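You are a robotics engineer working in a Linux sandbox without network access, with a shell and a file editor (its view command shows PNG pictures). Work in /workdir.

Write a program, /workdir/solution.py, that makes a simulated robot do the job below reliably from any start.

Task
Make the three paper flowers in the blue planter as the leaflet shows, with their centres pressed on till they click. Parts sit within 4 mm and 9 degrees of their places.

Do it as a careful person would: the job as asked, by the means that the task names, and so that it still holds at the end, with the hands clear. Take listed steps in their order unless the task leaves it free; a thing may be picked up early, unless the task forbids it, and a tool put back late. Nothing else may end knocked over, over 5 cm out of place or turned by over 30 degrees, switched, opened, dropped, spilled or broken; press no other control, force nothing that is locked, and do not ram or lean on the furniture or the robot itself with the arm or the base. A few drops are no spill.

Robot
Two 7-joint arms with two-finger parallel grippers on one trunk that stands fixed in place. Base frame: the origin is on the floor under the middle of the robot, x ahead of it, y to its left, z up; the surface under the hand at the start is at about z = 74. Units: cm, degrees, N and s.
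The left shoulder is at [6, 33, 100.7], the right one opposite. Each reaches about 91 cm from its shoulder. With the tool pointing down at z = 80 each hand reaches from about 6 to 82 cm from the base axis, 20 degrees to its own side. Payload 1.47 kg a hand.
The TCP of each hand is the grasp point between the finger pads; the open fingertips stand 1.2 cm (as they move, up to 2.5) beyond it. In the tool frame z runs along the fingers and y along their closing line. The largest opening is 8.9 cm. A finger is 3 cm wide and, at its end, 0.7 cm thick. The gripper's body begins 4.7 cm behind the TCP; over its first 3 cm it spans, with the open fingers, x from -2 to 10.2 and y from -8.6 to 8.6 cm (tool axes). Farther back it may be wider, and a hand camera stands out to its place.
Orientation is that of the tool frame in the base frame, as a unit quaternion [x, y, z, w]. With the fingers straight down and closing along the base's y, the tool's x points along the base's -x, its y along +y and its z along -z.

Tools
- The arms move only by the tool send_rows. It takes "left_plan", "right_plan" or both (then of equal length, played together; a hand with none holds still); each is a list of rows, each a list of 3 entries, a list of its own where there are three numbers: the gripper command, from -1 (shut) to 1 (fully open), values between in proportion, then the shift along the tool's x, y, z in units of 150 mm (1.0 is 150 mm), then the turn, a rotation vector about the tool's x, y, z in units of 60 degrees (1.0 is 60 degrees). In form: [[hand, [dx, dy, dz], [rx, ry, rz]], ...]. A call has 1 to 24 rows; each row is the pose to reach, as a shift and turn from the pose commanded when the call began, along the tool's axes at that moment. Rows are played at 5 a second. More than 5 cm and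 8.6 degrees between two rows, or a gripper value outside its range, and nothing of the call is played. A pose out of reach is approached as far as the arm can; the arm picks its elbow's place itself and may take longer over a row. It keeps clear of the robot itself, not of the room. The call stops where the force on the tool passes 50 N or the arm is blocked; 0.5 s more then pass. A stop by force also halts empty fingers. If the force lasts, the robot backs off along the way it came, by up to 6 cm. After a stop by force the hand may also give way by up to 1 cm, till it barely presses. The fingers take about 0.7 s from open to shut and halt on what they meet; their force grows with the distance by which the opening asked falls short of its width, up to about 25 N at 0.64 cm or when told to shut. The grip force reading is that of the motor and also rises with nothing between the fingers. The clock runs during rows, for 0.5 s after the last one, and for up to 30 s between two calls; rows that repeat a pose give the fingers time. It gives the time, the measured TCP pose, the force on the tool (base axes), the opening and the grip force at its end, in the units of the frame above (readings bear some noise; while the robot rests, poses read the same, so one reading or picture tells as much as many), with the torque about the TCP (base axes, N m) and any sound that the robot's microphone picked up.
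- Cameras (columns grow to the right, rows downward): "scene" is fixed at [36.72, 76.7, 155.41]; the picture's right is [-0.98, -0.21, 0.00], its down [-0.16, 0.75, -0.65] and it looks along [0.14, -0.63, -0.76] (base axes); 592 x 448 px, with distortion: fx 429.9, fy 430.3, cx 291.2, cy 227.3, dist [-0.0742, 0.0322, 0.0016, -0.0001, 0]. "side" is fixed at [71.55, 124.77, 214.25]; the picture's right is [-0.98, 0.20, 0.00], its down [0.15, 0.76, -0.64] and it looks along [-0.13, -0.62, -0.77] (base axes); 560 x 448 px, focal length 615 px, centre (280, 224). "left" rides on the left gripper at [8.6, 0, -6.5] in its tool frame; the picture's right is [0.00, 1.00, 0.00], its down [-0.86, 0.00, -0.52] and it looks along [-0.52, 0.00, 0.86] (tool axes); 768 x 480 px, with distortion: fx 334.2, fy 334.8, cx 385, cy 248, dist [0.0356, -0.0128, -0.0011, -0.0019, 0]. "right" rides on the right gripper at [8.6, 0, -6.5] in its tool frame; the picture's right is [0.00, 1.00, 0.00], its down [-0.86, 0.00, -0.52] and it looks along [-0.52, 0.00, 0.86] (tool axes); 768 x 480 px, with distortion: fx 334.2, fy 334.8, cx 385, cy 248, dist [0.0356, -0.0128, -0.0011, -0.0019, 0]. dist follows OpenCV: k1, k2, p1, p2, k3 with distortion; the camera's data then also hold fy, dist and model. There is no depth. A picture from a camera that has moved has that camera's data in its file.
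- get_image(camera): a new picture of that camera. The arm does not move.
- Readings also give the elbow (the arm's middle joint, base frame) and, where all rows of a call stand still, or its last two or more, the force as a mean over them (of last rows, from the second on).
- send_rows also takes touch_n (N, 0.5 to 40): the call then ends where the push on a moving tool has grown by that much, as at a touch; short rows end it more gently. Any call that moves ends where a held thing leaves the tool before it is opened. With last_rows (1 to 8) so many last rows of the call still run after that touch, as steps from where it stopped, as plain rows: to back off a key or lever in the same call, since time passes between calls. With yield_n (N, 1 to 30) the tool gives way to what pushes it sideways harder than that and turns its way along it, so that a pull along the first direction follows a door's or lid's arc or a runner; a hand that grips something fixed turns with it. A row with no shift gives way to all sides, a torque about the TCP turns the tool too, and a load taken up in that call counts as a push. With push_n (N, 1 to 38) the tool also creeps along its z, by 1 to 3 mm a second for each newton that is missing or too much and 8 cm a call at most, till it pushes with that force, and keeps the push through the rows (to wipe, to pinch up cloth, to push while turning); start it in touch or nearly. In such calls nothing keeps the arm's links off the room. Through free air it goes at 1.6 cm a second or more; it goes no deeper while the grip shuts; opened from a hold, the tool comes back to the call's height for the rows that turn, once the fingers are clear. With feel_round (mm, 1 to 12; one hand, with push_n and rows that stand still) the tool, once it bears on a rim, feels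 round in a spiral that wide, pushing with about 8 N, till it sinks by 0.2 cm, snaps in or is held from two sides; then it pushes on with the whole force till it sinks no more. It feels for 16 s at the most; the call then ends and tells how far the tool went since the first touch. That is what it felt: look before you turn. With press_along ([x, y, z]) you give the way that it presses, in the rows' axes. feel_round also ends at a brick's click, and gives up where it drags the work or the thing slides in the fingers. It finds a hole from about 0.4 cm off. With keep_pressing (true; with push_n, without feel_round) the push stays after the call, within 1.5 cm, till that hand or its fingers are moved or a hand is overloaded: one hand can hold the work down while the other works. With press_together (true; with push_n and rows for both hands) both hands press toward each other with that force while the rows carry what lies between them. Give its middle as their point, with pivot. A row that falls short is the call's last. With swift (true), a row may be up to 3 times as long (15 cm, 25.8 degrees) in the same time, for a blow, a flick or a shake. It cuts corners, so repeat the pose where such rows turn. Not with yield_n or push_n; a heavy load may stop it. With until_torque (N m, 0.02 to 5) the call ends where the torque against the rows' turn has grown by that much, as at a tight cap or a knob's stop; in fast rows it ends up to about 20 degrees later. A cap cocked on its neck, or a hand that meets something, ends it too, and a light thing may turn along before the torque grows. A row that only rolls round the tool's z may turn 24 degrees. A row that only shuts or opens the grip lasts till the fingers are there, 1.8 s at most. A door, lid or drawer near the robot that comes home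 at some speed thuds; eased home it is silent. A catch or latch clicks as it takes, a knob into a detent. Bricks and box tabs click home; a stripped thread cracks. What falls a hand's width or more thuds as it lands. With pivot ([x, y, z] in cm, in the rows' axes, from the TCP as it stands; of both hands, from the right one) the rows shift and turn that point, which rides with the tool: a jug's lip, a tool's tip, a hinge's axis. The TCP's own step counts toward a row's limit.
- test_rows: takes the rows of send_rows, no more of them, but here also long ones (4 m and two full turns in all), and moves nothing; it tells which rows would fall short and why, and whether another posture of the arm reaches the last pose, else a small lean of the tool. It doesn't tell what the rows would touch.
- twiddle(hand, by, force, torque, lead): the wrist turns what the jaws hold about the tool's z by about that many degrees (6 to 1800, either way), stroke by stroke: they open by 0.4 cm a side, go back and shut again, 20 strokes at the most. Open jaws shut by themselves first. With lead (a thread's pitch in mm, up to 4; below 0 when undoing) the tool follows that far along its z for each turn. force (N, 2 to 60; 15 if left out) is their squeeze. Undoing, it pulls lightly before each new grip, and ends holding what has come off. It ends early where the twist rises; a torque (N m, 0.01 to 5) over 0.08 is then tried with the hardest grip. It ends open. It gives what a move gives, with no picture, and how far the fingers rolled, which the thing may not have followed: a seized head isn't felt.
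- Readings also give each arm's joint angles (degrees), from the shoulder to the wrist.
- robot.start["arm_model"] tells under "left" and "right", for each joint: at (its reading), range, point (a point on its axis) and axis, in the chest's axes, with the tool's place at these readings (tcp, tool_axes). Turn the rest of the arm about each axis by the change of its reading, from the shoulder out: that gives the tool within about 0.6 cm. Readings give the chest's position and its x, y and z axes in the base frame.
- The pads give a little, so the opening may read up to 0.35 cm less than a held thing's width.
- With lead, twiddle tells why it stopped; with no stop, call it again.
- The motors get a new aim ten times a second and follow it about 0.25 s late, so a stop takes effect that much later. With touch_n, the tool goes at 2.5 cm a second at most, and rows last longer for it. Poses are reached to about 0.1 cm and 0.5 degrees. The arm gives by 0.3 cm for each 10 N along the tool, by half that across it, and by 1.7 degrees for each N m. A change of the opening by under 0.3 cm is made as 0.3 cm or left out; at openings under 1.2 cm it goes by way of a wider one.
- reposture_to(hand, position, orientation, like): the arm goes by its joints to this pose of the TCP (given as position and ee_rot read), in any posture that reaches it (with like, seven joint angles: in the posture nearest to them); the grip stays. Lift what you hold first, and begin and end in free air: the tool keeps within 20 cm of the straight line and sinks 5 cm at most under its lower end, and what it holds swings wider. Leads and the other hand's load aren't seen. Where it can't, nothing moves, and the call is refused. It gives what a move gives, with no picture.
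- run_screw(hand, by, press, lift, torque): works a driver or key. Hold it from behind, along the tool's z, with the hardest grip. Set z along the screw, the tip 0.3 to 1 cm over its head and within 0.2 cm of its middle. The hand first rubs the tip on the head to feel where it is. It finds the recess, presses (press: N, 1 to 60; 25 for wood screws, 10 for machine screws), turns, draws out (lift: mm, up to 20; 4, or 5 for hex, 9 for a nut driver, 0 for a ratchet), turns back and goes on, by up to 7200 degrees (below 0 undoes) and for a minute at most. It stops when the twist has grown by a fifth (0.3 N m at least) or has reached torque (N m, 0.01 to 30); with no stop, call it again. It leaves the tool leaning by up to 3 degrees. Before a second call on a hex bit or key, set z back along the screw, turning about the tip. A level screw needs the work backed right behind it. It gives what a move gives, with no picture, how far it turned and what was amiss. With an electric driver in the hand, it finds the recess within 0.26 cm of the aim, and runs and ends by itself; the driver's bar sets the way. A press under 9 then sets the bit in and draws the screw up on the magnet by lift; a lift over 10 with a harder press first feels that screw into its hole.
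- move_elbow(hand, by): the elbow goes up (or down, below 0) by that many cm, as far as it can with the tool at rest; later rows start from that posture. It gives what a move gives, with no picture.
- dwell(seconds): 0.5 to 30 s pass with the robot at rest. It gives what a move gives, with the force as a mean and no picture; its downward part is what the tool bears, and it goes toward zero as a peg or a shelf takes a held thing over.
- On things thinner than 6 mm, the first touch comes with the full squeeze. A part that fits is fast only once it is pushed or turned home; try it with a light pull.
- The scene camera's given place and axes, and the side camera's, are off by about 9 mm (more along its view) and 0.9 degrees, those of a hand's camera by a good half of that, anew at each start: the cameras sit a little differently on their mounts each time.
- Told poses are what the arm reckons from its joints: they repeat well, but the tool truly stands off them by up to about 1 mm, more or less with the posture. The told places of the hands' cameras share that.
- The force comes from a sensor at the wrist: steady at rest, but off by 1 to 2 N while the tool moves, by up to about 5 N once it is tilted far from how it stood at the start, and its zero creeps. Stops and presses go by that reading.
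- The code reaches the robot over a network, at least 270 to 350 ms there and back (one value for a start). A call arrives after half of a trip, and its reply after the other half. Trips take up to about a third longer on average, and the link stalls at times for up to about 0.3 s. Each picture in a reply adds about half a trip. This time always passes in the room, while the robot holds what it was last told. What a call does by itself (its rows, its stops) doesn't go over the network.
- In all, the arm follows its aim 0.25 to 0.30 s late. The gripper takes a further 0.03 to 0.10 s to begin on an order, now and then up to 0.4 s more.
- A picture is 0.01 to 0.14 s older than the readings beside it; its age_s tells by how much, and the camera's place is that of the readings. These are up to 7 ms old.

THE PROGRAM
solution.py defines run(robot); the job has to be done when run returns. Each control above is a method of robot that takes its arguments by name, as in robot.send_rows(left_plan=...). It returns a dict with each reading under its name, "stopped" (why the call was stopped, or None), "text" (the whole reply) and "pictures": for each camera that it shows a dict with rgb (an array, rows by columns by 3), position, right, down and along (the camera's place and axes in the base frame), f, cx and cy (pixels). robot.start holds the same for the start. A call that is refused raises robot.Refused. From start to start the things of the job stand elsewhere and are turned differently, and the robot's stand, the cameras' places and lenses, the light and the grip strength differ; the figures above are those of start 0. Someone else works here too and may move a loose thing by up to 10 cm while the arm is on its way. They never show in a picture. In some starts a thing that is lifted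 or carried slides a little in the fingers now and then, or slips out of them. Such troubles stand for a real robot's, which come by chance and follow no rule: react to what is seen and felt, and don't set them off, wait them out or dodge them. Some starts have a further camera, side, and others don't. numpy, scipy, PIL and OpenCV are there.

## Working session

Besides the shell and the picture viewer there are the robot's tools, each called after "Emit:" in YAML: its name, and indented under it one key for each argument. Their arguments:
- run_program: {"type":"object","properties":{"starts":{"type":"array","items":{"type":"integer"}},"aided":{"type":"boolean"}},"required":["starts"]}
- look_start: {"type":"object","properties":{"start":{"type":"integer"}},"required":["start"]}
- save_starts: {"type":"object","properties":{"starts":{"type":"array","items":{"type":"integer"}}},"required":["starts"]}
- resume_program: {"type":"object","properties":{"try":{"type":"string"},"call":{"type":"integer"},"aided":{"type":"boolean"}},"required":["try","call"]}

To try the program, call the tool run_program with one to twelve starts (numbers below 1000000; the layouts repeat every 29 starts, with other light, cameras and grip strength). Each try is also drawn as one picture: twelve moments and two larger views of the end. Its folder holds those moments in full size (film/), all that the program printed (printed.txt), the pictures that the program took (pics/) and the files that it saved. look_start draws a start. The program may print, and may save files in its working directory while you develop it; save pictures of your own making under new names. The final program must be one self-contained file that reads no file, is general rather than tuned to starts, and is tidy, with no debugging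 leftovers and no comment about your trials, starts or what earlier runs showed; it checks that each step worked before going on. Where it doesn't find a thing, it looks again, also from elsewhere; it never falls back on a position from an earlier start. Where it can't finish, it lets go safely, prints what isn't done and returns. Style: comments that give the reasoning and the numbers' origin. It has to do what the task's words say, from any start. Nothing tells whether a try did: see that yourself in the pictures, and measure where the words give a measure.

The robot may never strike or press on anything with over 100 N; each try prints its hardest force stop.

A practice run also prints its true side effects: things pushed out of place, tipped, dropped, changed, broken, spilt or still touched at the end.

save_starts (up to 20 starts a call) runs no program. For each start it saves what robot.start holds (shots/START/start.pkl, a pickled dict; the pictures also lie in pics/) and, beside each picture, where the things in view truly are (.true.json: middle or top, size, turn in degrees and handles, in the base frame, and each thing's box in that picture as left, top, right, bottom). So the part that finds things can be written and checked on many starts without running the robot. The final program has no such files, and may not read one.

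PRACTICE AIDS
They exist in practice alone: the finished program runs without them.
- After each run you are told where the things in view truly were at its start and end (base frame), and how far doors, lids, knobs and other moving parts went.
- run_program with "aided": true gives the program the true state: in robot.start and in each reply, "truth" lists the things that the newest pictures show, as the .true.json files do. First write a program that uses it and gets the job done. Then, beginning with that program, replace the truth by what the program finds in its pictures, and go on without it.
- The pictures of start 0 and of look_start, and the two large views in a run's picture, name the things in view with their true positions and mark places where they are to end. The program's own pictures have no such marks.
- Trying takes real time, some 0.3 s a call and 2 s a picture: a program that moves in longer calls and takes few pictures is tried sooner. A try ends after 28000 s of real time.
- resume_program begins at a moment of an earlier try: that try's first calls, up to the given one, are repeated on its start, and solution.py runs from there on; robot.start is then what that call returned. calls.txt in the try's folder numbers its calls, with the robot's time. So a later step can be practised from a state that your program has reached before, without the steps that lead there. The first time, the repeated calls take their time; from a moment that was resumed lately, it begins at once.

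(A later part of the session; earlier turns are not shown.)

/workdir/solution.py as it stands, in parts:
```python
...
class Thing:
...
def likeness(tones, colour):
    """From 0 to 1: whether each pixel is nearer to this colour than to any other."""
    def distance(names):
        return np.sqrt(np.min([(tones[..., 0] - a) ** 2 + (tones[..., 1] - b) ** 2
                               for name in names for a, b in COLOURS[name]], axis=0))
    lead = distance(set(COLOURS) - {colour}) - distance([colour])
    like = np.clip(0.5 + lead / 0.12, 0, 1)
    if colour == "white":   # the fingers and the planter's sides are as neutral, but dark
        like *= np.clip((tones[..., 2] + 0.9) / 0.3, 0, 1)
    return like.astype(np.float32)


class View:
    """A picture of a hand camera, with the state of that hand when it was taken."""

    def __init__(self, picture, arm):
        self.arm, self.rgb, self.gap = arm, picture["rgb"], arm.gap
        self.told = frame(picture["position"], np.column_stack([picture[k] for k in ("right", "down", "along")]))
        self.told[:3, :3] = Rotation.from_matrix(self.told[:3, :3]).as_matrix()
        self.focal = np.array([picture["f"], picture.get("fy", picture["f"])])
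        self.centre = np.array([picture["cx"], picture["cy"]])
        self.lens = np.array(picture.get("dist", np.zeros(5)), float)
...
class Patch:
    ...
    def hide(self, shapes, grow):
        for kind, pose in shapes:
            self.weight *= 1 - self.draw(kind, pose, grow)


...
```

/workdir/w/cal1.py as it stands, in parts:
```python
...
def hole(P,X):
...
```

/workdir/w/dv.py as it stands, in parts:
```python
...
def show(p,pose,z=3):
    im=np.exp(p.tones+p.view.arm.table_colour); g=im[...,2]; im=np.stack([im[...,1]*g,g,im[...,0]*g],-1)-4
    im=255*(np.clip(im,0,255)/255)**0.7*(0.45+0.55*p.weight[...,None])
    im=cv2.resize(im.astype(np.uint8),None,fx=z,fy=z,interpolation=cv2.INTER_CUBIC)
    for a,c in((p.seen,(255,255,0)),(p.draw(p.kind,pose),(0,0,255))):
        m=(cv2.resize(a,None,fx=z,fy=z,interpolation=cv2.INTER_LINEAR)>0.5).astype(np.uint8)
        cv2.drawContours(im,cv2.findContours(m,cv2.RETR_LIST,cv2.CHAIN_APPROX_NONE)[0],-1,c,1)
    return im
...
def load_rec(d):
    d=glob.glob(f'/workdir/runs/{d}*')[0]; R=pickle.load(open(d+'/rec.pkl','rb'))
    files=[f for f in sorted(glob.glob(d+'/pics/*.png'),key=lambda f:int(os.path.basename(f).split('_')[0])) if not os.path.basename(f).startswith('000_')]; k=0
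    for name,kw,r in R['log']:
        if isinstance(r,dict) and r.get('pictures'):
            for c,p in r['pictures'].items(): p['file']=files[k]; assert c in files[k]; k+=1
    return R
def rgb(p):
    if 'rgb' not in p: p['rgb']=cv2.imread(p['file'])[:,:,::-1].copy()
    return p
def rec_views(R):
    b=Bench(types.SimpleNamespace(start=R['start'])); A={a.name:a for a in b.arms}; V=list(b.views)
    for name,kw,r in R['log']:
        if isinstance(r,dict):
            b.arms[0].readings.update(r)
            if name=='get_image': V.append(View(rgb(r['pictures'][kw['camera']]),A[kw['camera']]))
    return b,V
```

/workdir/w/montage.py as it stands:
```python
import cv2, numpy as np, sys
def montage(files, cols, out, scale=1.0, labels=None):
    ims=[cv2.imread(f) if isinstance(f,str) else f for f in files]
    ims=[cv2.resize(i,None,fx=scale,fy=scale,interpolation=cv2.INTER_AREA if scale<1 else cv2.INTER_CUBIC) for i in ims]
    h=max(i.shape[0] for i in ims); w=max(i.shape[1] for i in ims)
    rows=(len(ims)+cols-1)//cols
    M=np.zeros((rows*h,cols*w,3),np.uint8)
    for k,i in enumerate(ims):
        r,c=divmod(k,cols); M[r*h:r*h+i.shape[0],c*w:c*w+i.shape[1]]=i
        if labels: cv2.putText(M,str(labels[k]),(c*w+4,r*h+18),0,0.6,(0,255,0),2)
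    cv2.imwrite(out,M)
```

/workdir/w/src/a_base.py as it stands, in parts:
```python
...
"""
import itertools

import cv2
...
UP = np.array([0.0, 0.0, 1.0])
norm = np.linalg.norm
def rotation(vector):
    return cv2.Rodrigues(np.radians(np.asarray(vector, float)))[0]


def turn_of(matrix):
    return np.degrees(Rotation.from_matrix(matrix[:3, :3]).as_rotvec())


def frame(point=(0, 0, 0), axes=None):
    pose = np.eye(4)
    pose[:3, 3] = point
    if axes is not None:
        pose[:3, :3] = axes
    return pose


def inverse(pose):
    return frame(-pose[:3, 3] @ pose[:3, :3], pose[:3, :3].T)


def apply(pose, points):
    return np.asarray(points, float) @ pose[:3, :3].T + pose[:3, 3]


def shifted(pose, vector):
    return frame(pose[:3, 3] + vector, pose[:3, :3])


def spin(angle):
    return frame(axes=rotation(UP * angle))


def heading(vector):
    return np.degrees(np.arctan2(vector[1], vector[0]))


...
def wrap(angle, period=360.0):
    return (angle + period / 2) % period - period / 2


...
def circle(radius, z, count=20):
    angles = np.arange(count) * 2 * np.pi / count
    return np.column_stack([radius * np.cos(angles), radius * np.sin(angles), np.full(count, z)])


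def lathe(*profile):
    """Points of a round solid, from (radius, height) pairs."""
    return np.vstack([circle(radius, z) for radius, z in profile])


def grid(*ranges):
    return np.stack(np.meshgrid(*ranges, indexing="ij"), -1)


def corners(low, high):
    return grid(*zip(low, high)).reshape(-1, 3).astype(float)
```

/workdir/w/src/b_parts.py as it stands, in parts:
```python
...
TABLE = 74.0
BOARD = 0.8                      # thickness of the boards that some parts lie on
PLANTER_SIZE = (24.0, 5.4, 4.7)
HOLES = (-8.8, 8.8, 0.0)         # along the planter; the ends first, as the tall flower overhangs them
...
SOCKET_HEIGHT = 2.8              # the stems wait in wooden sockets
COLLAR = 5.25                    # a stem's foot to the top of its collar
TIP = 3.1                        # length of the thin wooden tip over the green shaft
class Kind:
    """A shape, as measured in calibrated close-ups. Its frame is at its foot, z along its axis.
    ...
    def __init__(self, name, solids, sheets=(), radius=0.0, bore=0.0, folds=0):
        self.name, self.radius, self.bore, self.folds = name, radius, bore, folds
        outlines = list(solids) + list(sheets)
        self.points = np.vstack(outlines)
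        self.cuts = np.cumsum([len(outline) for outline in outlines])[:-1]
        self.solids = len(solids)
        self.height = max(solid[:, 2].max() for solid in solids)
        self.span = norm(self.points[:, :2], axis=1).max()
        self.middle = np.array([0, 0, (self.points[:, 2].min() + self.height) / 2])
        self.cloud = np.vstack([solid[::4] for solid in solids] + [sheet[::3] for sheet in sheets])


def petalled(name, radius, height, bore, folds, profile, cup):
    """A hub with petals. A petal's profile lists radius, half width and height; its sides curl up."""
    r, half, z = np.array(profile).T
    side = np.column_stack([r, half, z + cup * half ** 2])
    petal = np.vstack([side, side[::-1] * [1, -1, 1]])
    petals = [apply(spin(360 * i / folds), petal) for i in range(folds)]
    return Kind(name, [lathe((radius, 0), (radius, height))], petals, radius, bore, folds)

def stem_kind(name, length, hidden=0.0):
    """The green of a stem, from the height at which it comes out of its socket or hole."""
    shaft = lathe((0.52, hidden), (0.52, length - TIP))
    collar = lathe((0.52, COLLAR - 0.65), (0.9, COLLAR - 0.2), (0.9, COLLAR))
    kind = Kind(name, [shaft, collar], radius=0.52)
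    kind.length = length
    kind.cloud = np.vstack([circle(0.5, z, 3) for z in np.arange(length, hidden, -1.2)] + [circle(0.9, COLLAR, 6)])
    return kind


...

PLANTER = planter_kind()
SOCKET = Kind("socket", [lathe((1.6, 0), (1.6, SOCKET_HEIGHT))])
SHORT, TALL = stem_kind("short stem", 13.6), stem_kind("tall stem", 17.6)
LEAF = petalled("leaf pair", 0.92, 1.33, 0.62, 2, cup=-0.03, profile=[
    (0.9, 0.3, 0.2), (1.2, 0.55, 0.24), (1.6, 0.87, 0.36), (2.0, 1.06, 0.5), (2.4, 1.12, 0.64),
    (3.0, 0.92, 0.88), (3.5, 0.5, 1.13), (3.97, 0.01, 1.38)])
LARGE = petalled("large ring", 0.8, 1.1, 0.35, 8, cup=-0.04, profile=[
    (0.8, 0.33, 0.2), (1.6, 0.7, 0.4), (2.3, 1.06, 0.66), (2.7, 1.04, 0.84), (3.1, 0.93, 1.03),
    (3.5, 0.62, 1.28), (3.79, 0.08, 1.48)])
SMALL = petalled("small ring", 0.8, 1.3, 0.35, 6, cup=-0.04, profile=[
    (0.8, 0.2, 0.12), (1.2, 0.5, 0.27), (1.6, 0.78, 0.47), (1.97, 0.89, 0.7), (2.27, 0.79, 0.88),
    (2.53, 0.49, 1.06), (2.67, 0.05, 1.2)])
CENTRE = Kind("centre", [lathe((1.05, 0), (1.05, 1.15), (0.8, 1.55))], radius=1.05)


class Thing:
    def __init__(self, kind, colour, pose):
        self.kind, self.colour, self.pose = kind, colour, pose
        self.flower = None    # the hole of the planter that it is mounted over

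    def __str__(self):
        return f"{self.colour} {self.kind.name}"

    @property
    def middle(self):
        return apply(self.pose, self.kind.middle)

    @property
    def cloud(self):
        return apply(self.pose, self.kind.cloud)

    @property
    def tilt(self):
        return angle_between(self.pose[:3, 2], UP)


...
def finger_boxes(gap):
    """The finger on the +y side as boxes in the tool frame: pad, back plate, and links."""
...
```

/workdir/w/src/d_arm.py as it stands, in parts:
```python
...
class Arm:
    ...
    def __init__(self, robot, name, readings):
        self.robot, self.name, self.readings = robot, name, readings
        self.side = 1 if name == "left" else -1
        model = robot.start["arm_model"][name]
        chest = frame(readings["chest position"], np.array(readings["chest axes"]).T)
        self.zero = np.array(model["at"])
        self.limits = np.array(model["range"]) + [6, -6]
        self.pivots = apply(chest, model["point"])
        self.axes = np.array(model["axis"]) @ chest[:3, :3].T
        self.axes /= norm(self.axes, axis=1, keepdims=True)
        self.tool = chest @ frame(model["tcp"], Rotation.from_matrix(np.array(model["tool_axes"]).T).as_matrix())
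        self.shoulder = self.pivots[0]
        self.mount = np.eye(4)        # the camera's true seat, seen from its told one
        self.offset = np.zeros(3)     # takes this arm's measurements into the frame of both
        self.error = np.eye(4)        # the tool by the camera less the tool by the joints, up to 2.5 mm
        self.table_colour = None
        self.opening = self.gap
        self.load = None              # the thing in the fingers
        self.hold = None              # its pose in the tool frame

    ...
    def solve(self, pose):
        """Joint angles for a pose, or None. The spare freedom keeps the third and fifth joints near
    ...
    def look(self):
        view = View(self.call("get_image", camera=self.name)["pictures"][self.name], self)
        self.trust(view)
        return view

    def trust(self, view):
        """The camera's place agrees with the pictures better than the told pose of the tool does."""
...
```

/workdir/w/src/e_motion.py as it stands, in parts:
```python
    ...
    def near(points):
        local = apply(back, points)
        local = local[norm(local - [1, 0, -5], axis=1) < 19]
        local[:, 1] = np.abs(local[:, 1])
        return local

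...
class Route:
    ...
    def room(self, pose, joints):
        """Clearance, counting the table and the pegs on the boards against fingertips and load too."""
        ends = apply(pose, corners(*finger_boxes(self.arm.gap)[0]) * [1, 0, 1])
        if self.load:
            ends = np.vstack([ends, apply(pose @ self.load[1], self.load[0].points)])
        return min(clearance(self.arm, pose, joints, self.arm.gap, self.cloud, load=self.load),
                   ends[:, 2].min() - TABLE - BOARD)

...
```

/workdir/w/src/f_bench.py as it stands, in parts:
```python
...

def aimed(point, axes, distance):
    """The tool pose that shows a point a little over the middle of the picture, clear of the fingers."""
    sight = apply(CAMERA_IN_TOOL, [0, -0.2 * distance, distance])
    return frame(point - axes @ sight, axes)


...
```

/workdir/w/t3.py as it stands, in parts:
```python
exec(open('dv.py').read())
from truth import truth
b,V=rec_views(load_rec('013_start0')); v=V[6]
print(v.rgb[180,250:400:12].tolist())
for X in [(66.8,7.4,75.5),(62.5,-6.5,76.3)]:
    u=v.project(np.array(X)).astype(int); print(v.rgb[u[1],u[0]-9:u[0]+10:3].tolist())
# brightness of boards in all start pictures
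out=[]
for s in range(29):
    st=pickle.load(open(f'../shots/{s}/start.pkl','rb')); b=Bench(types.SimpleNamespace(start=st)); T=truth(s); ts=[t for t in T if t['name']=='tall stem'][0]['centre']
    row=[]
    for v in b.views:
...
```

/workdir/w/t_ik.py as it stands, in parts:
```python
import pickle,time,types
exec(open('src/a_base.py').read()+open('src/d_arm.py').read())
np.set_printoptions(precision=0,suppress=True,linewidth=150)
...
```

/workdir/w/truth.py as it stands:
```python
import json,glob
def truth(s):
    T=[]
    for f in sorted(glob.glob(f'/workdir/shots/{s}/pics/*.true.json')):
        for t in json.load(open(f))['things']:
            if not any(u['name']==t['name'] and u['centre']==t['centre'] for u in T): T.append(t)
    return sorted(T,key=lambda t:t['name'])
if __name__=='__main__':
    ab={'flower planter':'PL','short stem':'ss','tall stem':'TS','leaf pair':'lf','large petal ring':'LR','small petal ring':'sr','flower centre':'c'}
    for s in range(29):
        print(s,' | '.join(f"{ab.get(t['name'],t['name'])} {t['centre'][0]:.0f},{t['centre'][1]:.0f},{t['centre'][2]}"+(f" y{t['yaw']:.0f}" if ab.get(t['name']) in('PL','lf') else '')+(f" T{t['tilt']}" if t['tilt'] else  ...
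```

```bash
cd /workdir/w; python - <<'E'
s=open('src/b_parts.py').read()
s=s.replace('''        self.cloud = np.vstack([solid[::4] for solid in solids] + [sheet[::3] for sheet in sheets])
''','''        self.cloud = np.vstack([solid[::4] for solid in solids] + [sheet[::3] for sheet in sheets])
        self.blind_bore = False

    def above(self, depth):
        """What shows of this shape when it stands so deep in a hole."""
        shape = copy.copy(self)
        shape.points = np.maximum(self.points, [-np.inf, -np.inf, depth])
        return shape
''')
a=s.index('def stem_kind'); b=s.index('PLANTER = planter_kind')
s=s[:a]+'''def stem_kind(name, length):
    """Only the green of a stem is drawn, as its tip has the colour of the table."""
    shaft = lathe((0.52, 0), (0.52, length - TIP))
    collar = lathe((0.52, COLLAR - 0.65), (0.9, COLLAR - 0.2), (0.9, COLLAR))
    kind = Kind(name, [shaft, collar], radius=0.52)
    kind.height, kind.middle = length, UP * length / 2
    kind.cloud = np.vstack([circle(0.3 if z > length - TIP else 0.52, z, 4) for z in np.arange(length, 0, -1.1)]
                           + [circle(0.9, COLLAR, 6)])
    return kind


def planter_kind():
    length, width, height = PLANTER_SIZE
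    kind = Kind("planter", [corners((-length / 2, -width / 2, 0), (length / 2, width / 2, height))], folds=2)
    kind.cloud = grid(np.linspace(-length / 2, length / 2, 21), [-width / 2, 0, width / 2],
                      np.linspace(1, height, 4)).reshape(-1, 3)
    return kind


'''+s[b:]
s=s.replace('''CENTRE = Kind("centre", [lathe((1.05, 0), (1.05, 1.15), (0.8, 1.55))], radius=1.05)
''','''CENTRE = Kind("centre", [lathe((1.04, 0), (1.04, 1.15), (0.8, 1.55))], radius=1.04, bore=0.33)
CENTRE.blind_bore = True   # open only below, which tells that end from the top
STEMS = (SHORT, TALL)
''')
s=s.replace('''        self.flower = None    # the hole of the planter that it is mounted over
''','''        self.flower = None    # the hole of the planter that it is mounted over
        self.sunk = 0.0       # how much of its height is out of sight
''')
s=s.replace('''    @property
    def middle(self):''','''    @property
    def shape(self):
        return self.kind.above(self.sunk) if self.sunk else self.kind

    @property
    def top(self):
        return apply(self.pose, self.kind.points)[:, 2].max()

    @property
    def middle(self):''')
open('src/b_parts.py','w').write(s)
s=open('src/a_base.py').read()
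s=s.replace('import itertools\n','import copy\nimport functools\nimport itertools\n')
open('src/a_base.py','w').write(s)
E
cat > src/c_vision.py <<'E'
# ---------------------------------------------------------------- vision

CAMERA_IN_TOOL = frame((8.6, 0, -6.5), np.array([[0, 1, 0], [-0.8562, 0, -0.5166], [-0.5166, 0, 0.8562]]).T)

# Colours as (log R/G, log B/G) less those of the table in the same camera, which takes out shade
# and colour cast. Wood has several: the table, its dark grain, its glare, and the boards.
COLOURS = {"wood": [(0.0, 0.0), (0.04, -0.07), (-0.05, 0.08), (-0.10, -0.01)],
           "white": [(-0.21, 0.22)], "blue": [(-0.39, 0.39)], "pink": [(0.33, 0.46)],
           "purple": [(0.03, 0.71)], "orange": [(0.19, -0.29)], "yellow": [(-0.06, -0.63)],
           "green": [(-0.57, -0.27), (-0.48, -0.33)]}
NAMES = list(COLOURS)
# Petals tint their own shadow, the planter's sides are blue too, and a centre's bore is yellow.
# These are told from the thing by being darker than the brightest of it nearby, by this much (log).
SHADOW = {"pink": 0.7, "orange": 0.7, "purple": 0.7, "blue": 0.5, "yellow": 1.1}


def chroma(rgb):
    """Per pixel: log R/G, log B/G, log G, and by how much overexposure may have cut the first."""
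    r, g, b = np.moveaxis(np.log(rgb.astype(np.float32) + 4), -1, 0)
    return np.stack([r - g, b - g, g, np.float32(0.2) * (rgb[..., 0] > 248)], -1)


def colour_distances(tones):
    slack = tones[..., 3] / 2
    red, blue = tones[..., 0] + slack, tones[..., 1]
    return np.sqrt([np.min([np.maximum(np.abs(red - a) - slack, 0) ** 2 + (blue - b) ** 2 for a, b in centres], axis=0)
                    for centres in COLOURS.values()])


def likeness(tones, colour, cell):
    """From 0 to 1: whether each pixel is nearer to this colour than to any other."""
    distances, own = colour_distances(tones), NAMES.index(colour)
    like = np.clip(0.5 + (np.delete(distances, own, 0).min(0) - distances[own]) / 0.12, 0, 1)
    if colour in SHADOW:
        nearby = np.ones((int(1.0 / cell) | 1,) * 2, np.uint8)
        brightest = cv2.dilate(np.where(like > 0.9, tones[..., 2], -9).astype(np.float32), nearby)
        like *= np.clip(0.5 + (tones[..., 2] - brightest + SHADOW[colour]) / 0.3, 0, 1)
    return like.astype(np.float32)


def disc(radius):
    return cv2.getStructuringElement(cv2.MORPH_ELLIPSE, (2 * round(radius) + 1,) * 2)


def paint(canvas, kind, pixels):
    """Fill a shape's silhouette, given the pixels of its points."""
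    for i, outline in enumerate(np.split(np.round(pixels * 8).astype(np.int32), kind.cuts)):
        cv2.fillPoly(canvas, [cv2.convexHull(outline) if i < kind.solids else outline], 255, shift=3)


class View:
    """A picture of a hand camera, with the state of that hand when it was taken."""

    def __init__(self, picture, arm):
        self.arm, self.rgb, self.gap = arm, picture["rgb"], arm.gap
        axes = np.column_stack([picture[name] for name in ("right", "down", "along")])
        self.told = frame(picture["position"], Rotation.from_matrix(axes).as_matrix())
        self.focal = np.array([picture["f"], picture.get("fy", picture["f"])])
        self.centre = np.array([picture["cx"], picture["cy"]])
        self.lens = np.array(picture.get("dist", np.zeros(5)), float)
        self.size = np.array(self.rgb.shape[1::-1])
        self.load, self.hold = arm.load, arm.hold

    @property
    def camera(self):
        return shifted(self.told @ self.arm.mount, self.arm.offset)

    @property
    def tool(self):
        return shifted(self.told @ inverse(CAMERA_IN_TOOL), self.arm.offset)

    @functools.cached_property
    def labels(self):
        tones = chroma(cv2.GaussianBlur(self.rgb, (0, 0), 0.8)) - self.arm.table_colour
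        return colour_distances(tones).argmin(0).astype(np.uint8)

    def distort(self, flat):
        """Pixels of points on the camera's plane z = 1. The lens model holds only within the picture."""
        k1, k2, p1, p2, k3 = self.lens
        x, y = flat[..., 0], flat[..., 1]
        r2 = np.minimum(x * x + y * y, 2.2)
        radial = 1 + r2 * (k1 + r2 * (k2 + r2 * k3))
        bent = np.stack([x * radial + 2 * p1 * x * y + p2 * (r2 + 2 * x * x),
                         y * radial + 2 * p2 * x * y + p1 * (r2 + 2 * y * y)], -1)
        return bent * self.focal + self.centre

    def project(self, points):
        local = apply(inverse(self.camera), points)
        return self.distort(np.clip(local[..., :2] / np.maximum(local[..., 2:], 0.1), -9, 9))

    def sample(self, image, pixels, blend=cv2.INTER_LINEAR):
        return cv2.remap(image, pixels.astype(np.float32), None, blend)

    def unhidden(self, shapes=()):
        """1 where neither the fingers nor these shapes (kind, pose) are, with 5 pixels to spare."""
        fingers = Kind("fingers", [corners(*box) * [1, side, 1] for box in finger_boxes(self.gap)[:4] for side in (1, -1)])
        canvas = np.zeros(self.rgb.shape[:2], np.uint8)
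        for kind, pose in [(fingers, self.tool), *shapes]:
            paint(canvas, kind, self.project(apply(pose, kind.points)))
        canvas[[0, -1]] = canvas[:, [0, -1]] = 255
        return (cv2.dilate(canvas, disc(5)) == 0).astype(np.uint8)


class Patch:
    """An undistorted cut-out round a shape, with cells of a given size at the shape's distance.
    It holds how much each cell looks like the shape, to be compared with the drawn silhouette."""

    def __init__(self, view, shape, colour, pose, hidden=(), margin=0.6, cell=0.06):
        self.view, self.shape, self.cell, self.back = view, shape, cell, inverse(view.camera)
        local = apply(self.back @ pose, shape.points)
        self.scale = max(local[:, 2].mean(), 5.0) / cell
        flat = local[:, :2] / np.maximum(local[:, 2:], 2.0) * self.scale
        edge = view.size / 2 / view.focal * self.scale
        self.corner = np.floor(np.clip(flat.min(0) - margin / cell, -edge, edge))
        far = np.clip(flat.max(0) + margin / cell, -edge, edge)
        self.width, self.height = np.maximum(far - self.corner, 2).astype(int)
        cells = grid(np.arange(self.height), np.arange(self.width))[..., ::-1]
        pixels = view.distort((cells + self.corner) / self.scale)
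        smooth = cv2.GaussianBlur(view.rgb, (0, 0), max(0.6, 0.4 * view.focal[0] / self.scale))
        self.tones = chroma(view.sample(smooth, pixels)) - view.arm.table_colour
        self.weight = view.sample(view.unhidden(hidden), pixels).astype(np.float32)
        self.seen = likeness(self.tones, colour, cell) if colour else None

    def cells(self, pose, points):
        local = apply(self.back @ pose, points)
        return local[:, :2] / np.maximum(local[:, 2:], 1.0) * self.scale - self.corner

    def draw(self, pose, shape=None):
        """A silhouette, drawn three times as fine for soft edges."""
        shape = shape or self.shape
        canvas = np.zeros((3 * self.height, 3 * self.width), np.uint8)
        paint(canvas, shape, 3 * self.cells(pose, shape.points) + 1)
        if shape.blind_bore and apply(inverse(self.back @ pose), (0, 0, 0))[2] < 0:
            mouth = 3 * self.cells(pose, circle(shape.bore, 0)) + 1
            cv2.fillPoly(canvas, [np.round(mouth * 8).astype(np.int32)], 0, shift=3)
        return cv2.resize(canvas, (self.width, self.height), interpolation=cv2.INTER_AREA) / np.float32(255)

    def difference(self, pose):
        return cv2.GaussianBlur((self.draw(pose) - self.seen) * self.weight, (0, 0), 1.3)

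    def areas(self, pose):
        """The areas that disagree, that are drawn and in sight, and that are drawn at all."""
        drawn = self.draw(pose)
        wrong = np.clip(2 * np.abs(self.difference(pose)) - 0.4, 0, 1) * cv2.dilate(drawn, disc(0.3 / self.cell))
        return np.array([wrong.sum(), (drawn * self.weight).sum(), drawn.sum()]) * self.cell ** 2


def bore_patch(view, kind, pose):
    """The mouth of a hub's bore: what differs from the flat top round it."""
    mouth, inner, outer = (Kind("disc", [circle(radius, kind.height)]) for radius in
                           (kind.bore, kind.bore + 0.08, kind.radius - 0.08))
    patch = Patch(view, mouth, None, pose, margin=0.5, cell=0.03)
    top = patch.draw(pose, outer)
    rim = (top - patch.draw(pose, inner) > 0.5) & (patch.weight > 0)
    patch.weight *= top * rim.any()
    unlike = norm(patch.tones[..., :3] - np.median(patch.tones[rim if rim.any() else top >= 0], axis=0)[:3], axis=-1)
    patch.seen = np.clip((unlike - 0.15) / 0.25, 0, 1).astype(np.float32)
    return patch


def misfit(patches, pose):
    """The share of the visible silhouette that disagrees with the pictures; 1 if little is visible."""
    wrong, visible, drawn = sum(patch.areas(pose) for patch in patches)
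    return wrong / visible if visible > 0.1 * drawn + 0.5 else 1.0


def fit(patches, kind, expected, spread, start=None, rounds=10):
    """The pose whose silhouettes agree best with the patches (Gauss-Newton), and its cost.
    spread says how far off the expected pose may be: along its axes, and about them through the middle."""
    def posed(change):
        turn = rotation(change[3:])
        return expected @ frame(change[:3] + kind.middle - turn @ kind.middle, turn)

    def residual(change):
        # Scaled so that 10 cm of outline that lie 0.1 mm off count about as much as one spread.
        pose = posed(change)
        return np.concatenate([patch.difference(pose).ravel() * 70 * patch.cell for patch in patches] + [change / spread])

    offset = np.eye(4) if start is None else inverse(expected) @ start
    change = np.r_[apply(offset, kind.middle) - kind.middle, turn_of(offset)]
    lever = max(1.5, kind.span, kind.height / 2)
    probes = 0.7 * patches[0].cell * np.r_[np.ones(3), np.full(3, np.degrees(1 / lever))]
    now = residual(change)
    for _ in range(rounds):
        jacobian = np.column_stack([(residual(change + probe) - residual(change - probe)) / (2 * probe.sum())
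                                    for probe in np.diag(probes)])
        step = -np.linalg.solve(jacobian.T @ jacobian, jacobian.T @ now)
        after, step = min(((residual(change + step * gain), step * gain) for gain in (0.4, 1.0, 2.5)),
                          key=lambda trial: norm(trial[0]))
        if norm(after) > norm(now):
            break
        now, change = after, change + step
        if np.abs(step / probes).max() < 0.1:
            break
    return posed(change), float(now @ now)


class Map:
    """The share of the views that show each colour at the cells of a level plane."""
    CELL = 0.3
    XY = grid(np.arange(26, 104, CELL), np.arange(-78, 78, CELL))

    def __init__(self, views, z, shapes=()):
        points = np.dstack([self.XY, np.full(self.XY.shape[:2], z)])
        self.votes = np.zeros((len(NAMES), *self.XY.shape[:2]), np.float32)
        for view in views:
            pixels = view.project(points)
            load = [(view.load.kind, view.tool @ view.hold)] if view.load else []
            labels = view.sample((view.labels + 1) * view.unhidden([*shapes, *load]), pixels, cv2.INTER_NEAREST)
            self.votes += labels == np.arange(1, len(NAMES) + 1)[:, None, None]
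        self.count = self.votes.sum(0)

    def share(self, colour):
        return self.votes[NAMES.index(colour)] / np.maximum(self.count, 1)

    @classmethod
    def footprint(cls, kind, pose, grow=0.0):
        canvas = np.zeros(cls.XY.shape[:2], np.uint8)
        paint(canvas, kind, (apply(pose, kind.points)[:, 1::-1] - cls.XY[0, 0, ::-1]) / cls.CELL)
        return cv2.dilate(canvas, disc(grow / cls.CELL)) > 0

    @classmethod
    def matches(cls, share, kind, least, most):
        """Poses at which the shape's top view is full of the colour and a band round it is not."""
        size = int((kind.span + 2.0) / cls.CELL)
        yaws = np.arange(0, 360 / kind.folds, 60 / kind.span) if kind.folds else [0.0]
        scores = []
        for yaw in yaws:
            inside = np.zeros((2 * size + 1,) * 2, np.uint8)
            paint(inside, kind, apply(spin(yaw), kind.points)[:, 1::-1] / cls.CELL + size)
            band = cv2.dilate(inside, disc(1.8 / cls.CELL)) - cv2.dilate(inside, disc(0.3 / cls.CELL))
            scores.append(cv2.filter2D(share, -1, inside / inside.sum() - band / band.sum()))
        best, which = np.max(scores, axis=0), np.argmax(scores, axis=0)
        for _ in range(most):
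            cell = np.unravel_index(best.argmax(), best.shape)
            if best[cell] < least:
                return
            yield frame((*cls.XY[cell], TABLE)) @ spin(yaws[which[cell]])
            best[norm(cls.XY - cls.XY[cell], axis=-1) < max(2.0, 0.9 * kind.span)] = 0


def find_hole(view, point):
    """The middle of the planter's dark hole near this point, on the level of the point; or None."""
    cell, size = 0.05, 44
    cells = grid(*[np.arange(-size, size + 1) * cell] * 2)
    pixels = view.project(point + np.dstack([cells, np.zeros(cells.shape[:2])]))
    load = [(view.load.kind, view.tool @ view.hold)] if view.load else []
    unhidden = view.sample(view.unhidden(load), pixels) > 0
    blue = view.sample(view.rgb[..., 2].astype(np.float32), pixels)
    depth = blue / np.maximum(cv2.morphologyEx(cv2.blur(blue, (3, 3)), cv2.MORPH_CLOSE, disc(0.9 / cell)), 1)
    blobs, count = ndimage.label((depth < 0.62) & unhidden)
    for blob in (blobs == i + 1 for i in range(count)):
        if not 0.8 < blob.sum() * cell ** 2 < 1.5:   # the holes are 1.2 cm across
            continue
        middle = cells[blob].mean(0)
        radius = norm(cells - middle, axis=-1)
        around = (radius > 0.8) & (radius < 1.0)
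        on_top = view.sample(view.labels, pixels, cv2.INTER_NEAREST)[around] == NAMES.index("blue")
        if radius[blob].max() < 0.75 and unhidden[radius < 0.8].all() and on_top.mean() > 0.6:
            dark = np.clip((0.85 - depth) / 0.3, 0, 1) * (radius < 0.8)
            return point + np.r_[np.tensordot(dark, cells, 2) / dark.sum(), 0]
    return None


E
python - <<'E'
s=open('/workdir/w/src/f_bench.py').read()
s+='''    def hole(self, along):
        return apply(self.planter.pose, (along, 0, PLANTER.height))

    def measure_table_colour(self, arm, views):
        points = grid(np.arange(30, 75.0), np.arange(-45, 45.0), [TABLE])[:, :, 0]
        tones = np.vstack([chroma(view.sample(view.rgb, view.project(points)))
                           [view.sample(view.unhidden(), view.project(points)) > 0] for view in views])
        middle = np.median(tones, axis=0)
        table = (norm(tones[:, :2] - middle[:2], axis=1) < 0.15) & (np.abs(tones[:, 2] - middle[2] + 0.2) < 0.4)
        arm.table_colour = np.median(tones[table], axis=0) * np.float32([1, 1, 1, 0])

    def calibrate(self, arm, views):
        """Bundle adjustment of the camera's seat and the planter's place on the holes seen from all round."""
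        for _ in range(2):   # the second pass finds the holes that the first, rough seat missed
            found = [(view, along, find_hole(view, self.hole(along))) for view in views for along in HOLES]
            found = [(view, along, view.project(point)) for view, along, point in found if point is not None]
            if len(found) < 10:
                return False
            before = self.planter.pose

            def residual(values):
                arm.mount = frame(values[:3], rotation(values[3:6]))
                arm.offset = UP * values[6]
                self.planter.pose = before @ frame((*values[7:9], 0)) @ spin(values[9])
                misses = [view.project(self.hole(along)) - pixel for view, along, pixel in found]
                return np.concatenate([*misses, values[:6] * 0.4])   # the seat is off by some 6 mm and 0.6 degrees

            result = least_squares(residual, np.zeros(10), loss="soft_l1", f_scale=0.5)
            misses = residual(result.x)[:-6]
        arm.trust(arm.look())
        return np.percentile(np.abs(misses), 85) < 0.8

    def patches(self, thing, views, margin=0.6, cell=0.06):
        """Cut-outs of a thing, without what may stand before it or be mistaken for it."""
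        patches = []
        for view in views:
            hidden = [(other.shape, view.tool @ view.hold if other is view.load else other.pose)
                      for other in self.things if other is not thing
                      and (other is view.load or other.colour == thing.colour or other.top > thing.top + 0.4)]
            patches.append(Patch(view, thing.shape, thing.colour, thing.pose, hidden, margin, cell))
        return patches

    def best_patches(self, thing, views, count=4, **options):
        """The cut-outs of the views that show the thing wholly and from near."""
        views = [view for view in views if np.all(np.abs(view.project(thing.middle) - view.centre) < view.size / 2)]
        patches = self.patches(thing, views, **options)
        areas = [patch.areas(thing.pose) for patch in patches]
        worth = [(visible / (drawn + 1e-6)) ** 3 / norm(patch.view.camera[:3, 3] - thing.middle) * (visible > 0.3 * drawn)
                 for patch, (_, visible, drawn) in zip(patches, areas)]
        return [patches[i] for i in np.argsort(worth)[::-1][:count] if worth[i] > 0]

    def make_out(self, thing, views):
        """Find how a roughly placed part lies: flat, askew on some edge, on its side or upside down."""
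        kind = thing.kind
        patches = self.best_patches(thing, views, margin=1.6, cell=0.1)
        if len(patches) < 2:
            return False
        turns = [(0, 0, 0), (180, 0, 0), (25, 0, 0), (-25, 0, 0), (0, 25, 0), (0, -25, 0)]
        turns += [(90, 0, 0), (-90, 0, 0)] * (kind in (LEAF, CENTRE)) + [(0, 90, 0), (0, -90, 0)] * (kind is CENTRE)
        middle = thing.pose @ frame(kind.middle)
        fits = [fit(patches, kind, middle @ frame(axes=rotation(turn)) @ frame(-kind.middle), ROUGH) for turn in turns]
        # Most parts stand upright, so another way of lying has to fit clearly better.
        thing.pose = min(fits, key=lambda found: found[1] * (1 if found[0][2, 2] > 0.7 else 1.15))[0]
        return self.refine(thing, [patch.view for patch in patches], LOOSE)

    def refine(self, thing, views, spread):
        """Fit a thing to these views; if it is not there, leave it as it was and return False."""
        before = thing.pose
        for margin, cell in ((1.5, 0.12), (0.6, 0.06)):
            patches = self.patches(thing, views, margin, cell)
            thing.pose = fit(patches, thing.kind, before, spread, thing.pose)[0]
        thing.misfit = misfit(patches, thing.pose)
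        if thing.misfit > MISFIT:
            thing.pose = before
        return thing.misfit <= MISFIT

    def find_planter(self, views):
        top = PLANTER.above(PLANTER.height)
        for pose in Map.matches(Map(views, TABLE + PLANTER.height).share("blue"), top, 0.3, 1):
            self.planter.pose = pose
            return True
        return False

    def shapes(self):
        return [(thing.shape, thing.pose) for thing in self.things if all(thing is not arm.load for arm in self.arms)]

    def find_stems(self, views):
        """Standing stems are the thin columns that are green at every height."""
        green = np.mean([Map(views, TABLE + z, self.shapes()).share("green") for z in (4.5, 6.5, 8.5, 10.5)], axis=0)
        for pose in Map.matches(green, Kind("shaft", [circle(0.45, 0)]), 0.4, 5):
            stem = Thing(TALL, "green", shifted(pose, UP * BOARD))
            stem.sunk = SOCKET_HEIGHT
            patches = self.best_patches(stem, views, 5, margin=1.0, cell=0.1)
            if len(patches) < 2:
                continue
            fits = []
            for kind in STEMS:
                for patch in patches:
                    patch.shape = kind.above(stem.sunk)
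                fits.append((*fit(patches, kind, stem.pose, STANDING), kind))
            stem.pose, _, stem.kind = min(fits, key=lambda found: found[1])
            if self.missing(stem.kind, "green") and self.refine(stem, [patch.view for patch in patches], STANDING):
                self.things += [stem, Thing(SOCKET, "wood", frame(stem.pose[:3, 3]))]

    def missing(self, kind, colour):
        return KIT[kind, colour] - sum(thing.kind is kind and thing.colour == colour for thing in self.things)

    def find_parts(self, views):
        """Add the parts that these views show and that are not yet known."""
        if any(self.missing(kind, "green") for kind in STEMS):
            self.find_stems(views)
        level = Map(views, TABLE + 1.2, self.shapes())
        wood = level.share("wood") * level.count
        for kind, colour in KIT:
            if kind in STEMS or not self.missing(kind, colour):
                continue
            for pose in Map.matches(level.share(colour), kind, 0.25, self.missing(kind, colour) + 3):
                # A part lies on wood, unlike the flowers printed on the leaflet.
                around = np.abs(norm(Map.XY - pose[:2, 3], axis=-1) - kind.span - 1.5) < 1
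                thing = Thing(kind, colour, shifted(pose, UP * BOARD / 2))
                if (self.missing(kind, colour) and wood[around].sum() > 0.55 * level.count[around].sum()
                        and self.make_out(thing, views)):
                    self.things.append(thing)

    def map_room(self, views):
        """Carve away the space through which some view saw the table. What remains, and is no part
        of the job, is furniture or wall: the leaflet, the tin, the basket, and whatever they hide."""
        levels = np.arange(0.5, 30, 2.5)
        solid = np.array([Map(views, TABLE + z).votes[NAMES.index("wood")] == 0 for z in levels])
        for thing in self.things:
            solid[0] &= ~Map.footprint(thing.kind, thing.pose, 3.0 if thing is self.planter else 1.5)
        solid[0] = ndimage.binary_opening(solid[0], disc(1.5 / Map.CELL)) & (Map.XY[..., 0] > 33)
        solid[0] = ndimage.binary_closing(np.pad(solid[0], 9, "edge"), disc(2 / Map.CELL))[9:-9, 9:-9]
        columns = np.cumprod(solid, axis=0)[:, ::5, ::5] > 0
        columns = np.concatenate([columns[:1], columns, *[columns[-1:]] * 12])   # walls go on upwards
        skin = columns & ~ndimage.binary_erosion(columns, border_value=1)
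        layer, i, j = np.nonzero(skin)
        self.room = np.column_stack([Map.XY[::5, ::5][i, j], TABLE + levels[0] + 2.5 * layer])


'''
s=s.replace('''def aimed(''','''KIT = {(SHORT, "green"): 2, (TALL, "green"): 1, (LEAF, "green"): 3, (LARGE, "pink"): 2, (LARGE, "purple"): 1,
       (SMALL, "white"): 2, (SMALL, "orange"): 1, (CENTRE, "yellow"): 3}

# How far a thing may be from where it is expected: along its x, y, z, and about them.
ROUGH = np.array([1, 1, 1, 25, 25, 25.0])
LOOSE = np.array([0.5, 0.5, 0.3, 5, 5, 10.0])
STANDING = np.array([0.5, 0.5, 0.05, 0.5, 0.5, 1.0])
MISFIT = 0.3   # right poses leave a tenth or so of the silhouette unexplained, wrong ones over a third


def aimed(''')
open('/workdir/w/src/f_bench.py','w').write(s)
E
python - <<'E'
s=open('/workdir/w/dv.py').read()
s=s.replace("im=np.exp(p.tones+p.view.arm.table_colour)","im=np.exp(p.tones+p.view.arm.table_colour)[...,:3]").replace("p.draw(p.kind,pose)","p.draw(pose)")
s+='''
from truth import truth
TN={'planter':'flower planter','large ring':'large petal ring','small ring':'small petal ring','centre':'flower centre'}
def cmp(t,T):
    c=[u for u in T if u['name']==TN.get(t.kind.name,t.kind.name)]
    if not c: return ''
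    m=apply(t.pose,UP*c[0]['size'][2]/2); u=min(c,key=lambda u:norm(m-u['centre']))
    dy=wrap(heading(t.pose[:,0])-u['yaw'],360/t.kind.folds) if t.kind.folds else 0
    return f"{str(t):18} {m.round(1)} err {m-u['centre']} yaw {dy:.0f} tilt {t.tilt:.0f}/{u['tilt']} mf {getattr(t,'misfit',0):.2f}"
'''
open('/workdir/w/dv.py','w').write(s)
E
cat > t4.py <<'E'
exec(open('dv.py').read())
for d in sys.argv[1:]:
    b,V=rec_views(load_rec(d)); T=truth(int(d.split('start')[1])%29); t0=time.time()
    for a in b.arms: b.measure_table_colour(a,[v for v in V[:10] if v.arm is a]); a.look=lambda:None; a.trust=lambda v:None
    b.planter=Thing(PLANTER,'blue',np.eye(4)); b.things=[b.planter]; print(b.find_planter(V[:10]),cmp(b.planter,T),time.time()-t0)
    for a in b.arms: print(a.name,b.calibrate(a,[v for v in V if v.arm is a]),a.mount[:3,3],turn_of(a.mount),a.offset,cmp(b.planter,T))
    print(time.time()-t0); b.find_parts(V); print(time.time()-t0)
    for t in b.things[1:]:
        if t.kind is not SOCKET: print(cmp(t,T))
    b.map_room(V); print(len(b.room),time.time()-t0)
    im=np.zeros((400,800,3),np.uint8)
    for p in b.room[np.argsort(b.room[:,2])]: cv2.circle(im,(int(400-p[1]*5),int(540-p[0]*5)),3,tuple(int(c) for c in cv2.applyColorMap(np.uint8([[min(255,(p[2]-74)*8)]]),cv2.COLORMAP_JET)[0,0]),-1)
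    for t in b.things:
        for p in t.cloud: cv2.circle(im,(int(400-p[1]*5),int(540-p[0]*5)),1,(255,255,255),-1)
    cv2.imwrite(f'room_{d}.png',im)
montage([f'room_{d}.png' for d in sys.argv[1:]],2,'m0.png')
E
python t4.py 013_start4 013_start0 013_start11
```

```text
True blue planter       [54.5  3.  76.4] err [-0.2   0.1   0.05] yaw 1 tilt 0/0 mf 0.00 0.5956630706787109
right True [ 0.27 -0.14 -0.43] [-0.42  0.02  0.3 ] [-0.   -0.   -0.31] blue planter       [54.7  3.  76.4] err [-0.05  0.07  0.05] yaw -0 tilt 0/0 mf 0.00
left True [ 0.03 -0.4   0.01] [ 0.2  -0.47  0.37] [0.   0.   0.01] blue planter       [54.7  2.8 76.4] err [-0.03 -0.08  0.05] yaw -0 tilt 0/0 mf 0.00
1.6541268825531006
8.991791248321533
green short stem   [60.4 23.5 81.4] err [-0.11 -0.03 -0.19] yaw 0 tilt 3/0 mf 0.21
green short stem   [49.8 23.5 81.4] err [-0.09 -0.02 -0.2 ] yaw 0 tilt 1/0 mf 0.19
green tall stem    [71.  23.5 83.3] err [-0.12 -0.02 -0.3 ] yaw 0 tilt 1/0 mf 0.22
green leaf pair    [ 64.8 -33.8  75.4] err [-0.07  0.07 -0.05] yaw -0 tilt 1/0 mf 0.06
green leaf pair    [ 54.5 -38.9  74.8] err [-0.06  0.03 -0.06] yaw 0 tilt 13/13 mf 0.04
pink large ring    [46.5 32.3 75.7] err [-0.13 -0.11  0.17] yaw -1 tilt 0/0 mf 0.06
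pink large ring    [60.4 34.4 75.5] err [-0.12 -0.07 -0.02] yaw -0 tilt 0/0 mf 0.04
purple large ring  [71.  34.5 75.4] err [-0.09 -0.05 -0.08] yaw 0 tilt 1/0 mf 0.03
white small ring   [ 67.4 -24.3  75.5] err [-0.05  0.07  0.13] yaw 0 tilt 1/0 mf 0.14
white small ring   [ 57.9 -25.   75.6] err [-0.05  0.08  0.07] yaw -0 tilt 2/2 mf 0.13
orange small ring  [ 39.9 -28.3  74.8] err [-0.09 -0.01  0.18] yaw 1 tilt 2/0 mf 0.21
yellow centre      [61.1 -9.9 75.3] err [-0.17 -0.01  0.48] yaw 0 tilt 21/180 mf 0.05
yellow centre      [66.7 13.8 74.9] err [-0.26 -0.17  0.08] yaw 0 tilt 31/0 mf 0.05
yellow centre      [62.7 -0.8 74.4] err [-0.02 -0.   -0.41] yaw 0 tilt 15/0 mf 0.03
7606 10.782935380935669
True blue planter       [56.9 13.2 76.4] err [ 0.   -0.    0.05] yaw -1 tilt 0/0 mf 0.00 0.49062323570251465
right False [0. 0. 0.] [0. 0. 0.] [0. 0. 0.] blue planter       [56.9 13.2 76.4] err [ 0.   -0.    0.05] yaw -1 tilt 0/0 mf 0.00
left True [ 0.18 -0.16  0.53] [-0.16  0.28 -0.22] [0.   0.   0.06] blue planter       [57.  13.3 76.4] err [0.05 0.06 0.05] yaw -0 tilt 0/0 mf 0.00
0.9226424694061279
5.7809038162231445
green short stem   [65.8 33.6 81.1] err [ 0.26  0.11 -0.52] yaw 0 tilt 3/0 mf 0.28
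green tall stem    [76.2 33.6 83.7] err [0.09 0.13 0.07] yaw 0 tilt 1/0 mf 0.16
green short stem   [55.  33.6 81.5] err [ 0.09  0.1  -0.15] yaw 0 tilt 2/0 mf 0.14
green leaf pair    [ 66.4 -33.4  74.4] err [ 0.11  0.04 -0.27] yaw -0 tilt 2/0 mf 0.06
green leaf pair    [ 87.7 -16.6  74.4] err [ 0.09  0.08 -0.34] yaw 0 tilt 3/0 mf 0.07
green leaf pair    [ 50.2 -22.6  75.2] err [ 0.08 -0.03 -0.17] yaw -0 tilt 26/27 mf 0.11
pink large ring    [42.5 37.5 74.7] err [ 0.02  0.11 -0.03] yaw 0 tilt 3/0 mf 0.05
pink large ring    [57.8 47.  75.5] err [0.06 0.09 0.05] yaw -0 tilt 1/0 mf 0.04
purple large ring  [76.2 44.6 75.5] err [ 0.09  0.14 -0.05] yaw -0 tilt 1/0 mf 0.04
white small ring   [ 62.5 -17.2  75.5] err [0.07 0.1  0.11] yaw 0 tilt 1/0 mf 0.18
white small ring   [ 74.4 -12.3  75.5] err [0.07 0.09 0.07] yaw 0 tilt 1/0 mf 0.19
orange small ring  [ 44.  -10.3  74.6] err [ 0.02 -0.06 -0.05] yaw -0 tilt 3/0 mf 0.25
yellow centre      [71.1 -5.6 75.5] err [ 0.1   0.04 -0.14] yaw 0 tilt 11/0 mf 0.08
yellow centre      [62.6 -6.5 75.4] err [ 0.13  0.02 -0.17] yaw 0 tilt 22/0 mf 0.04
yellow centre      [66.8  7.5 74.6] err [ 0.02  0.1  -0.17] yaw 0 tilt 22/0 mf 0.07
5050 6.893701791763306
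True blue planter       [60.8 -6.9 76.4] err [0.2  0.1  0.05] yaw 2 tilt 0/0 mf 0.00 0.5564765930175781
right True [-0.15  0.27 -1.1 ] [-0.52  0.03 -0.05] [-0.   -0.   -0.26] blue planter       [60.5 -7.  76.4] err [-0.06 -0.02  0.05] yaw -0 tilt 0/0 mf 0.00
left True [0.28 0.06 0.43] [-0.54 -0.08 -0.06] [-0.   -0.   -0.07] blue planter       [60.5 -6.8 76.4] err [-0.06  0.18  0.05] yaw -0 tilt 0/0 mf 0.00
1.4423985481262207
7.274679899215698
green short stem   [54.9 13.7 81.2] err [ 0.01  0.19 -0.37] yaw 0 tilt 2/0 mf 0.15
green short stem   [65.5 13.7 81.3] err [-0.02  0.19 -0.34] yaw 0 tilt 1/0 mf 0.13
green tall stem    [76.1 13.6 83.3] err [ 0.03  0.15 -0.32] yaw 0 tilt 1/0 mf 0.14
green leaf pair    [ 77.6 -46.1  75.3] err [-0.02  0.02 -0.16] yaw 0 tilt 2/0 mf 0.09
green leaf pair    [ 63.  -53.7  74.7] err [-0.06  0.1  -0.01] yaw 1 tilt 3/0 mf 0.05
green leaf pair    [ 53.3 -47.9  75.2] err [-0.09 -0.02  0.05] yaw 0 tilt 29/29 mf 0.08
pink large ring    [41.8 18.8 74.6] err [-0.02  0.13 -0.09] yaw -0 tilt 3/0 mf 0.07
pink large ring    [61.2 24.  75.5] err [-0.01  0.21  0.03] yaw 0 tilt 0/0 mf 0.04
purple large ring  [76.  21.4 75.5] err [-0.01  0.21  0.03] yaw -0 tilt 1/1 mf 0.04
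white small ring   [ 65.5 -32.2  75.5] err [-0.01  0.02  0.1 ] yaw 0 tilt 1/0 mf 0.16
white small ring   [ 77.7 -36.8  75.5] err [-0.06 -0.01  0.12] yaw 1 tilt 1/0 mf 0.14
orange small ring  [ 56.  -32.9  75.4] err [-0.01  0.03  0.04] yaw 1 tilt 1/0 mf 0.17
yellow centre      [ 60.4 -23.1  75.2] err [ 0.04 -0.03 -0.41] yaw 0 tilt 17/0 mf 0.06
yellow centre      [ 77.3 -20.3  74.7] err [-0.    0.04 -0.11] yaw 0 tilt 20/0 mf 0.09
yellow centre      [ 52.2 -12.8  74.8] err [ 0.02  0.18 -0.02] yaw 0 tilt 12/0 mf 0.09
5519 8.72752571105957
```

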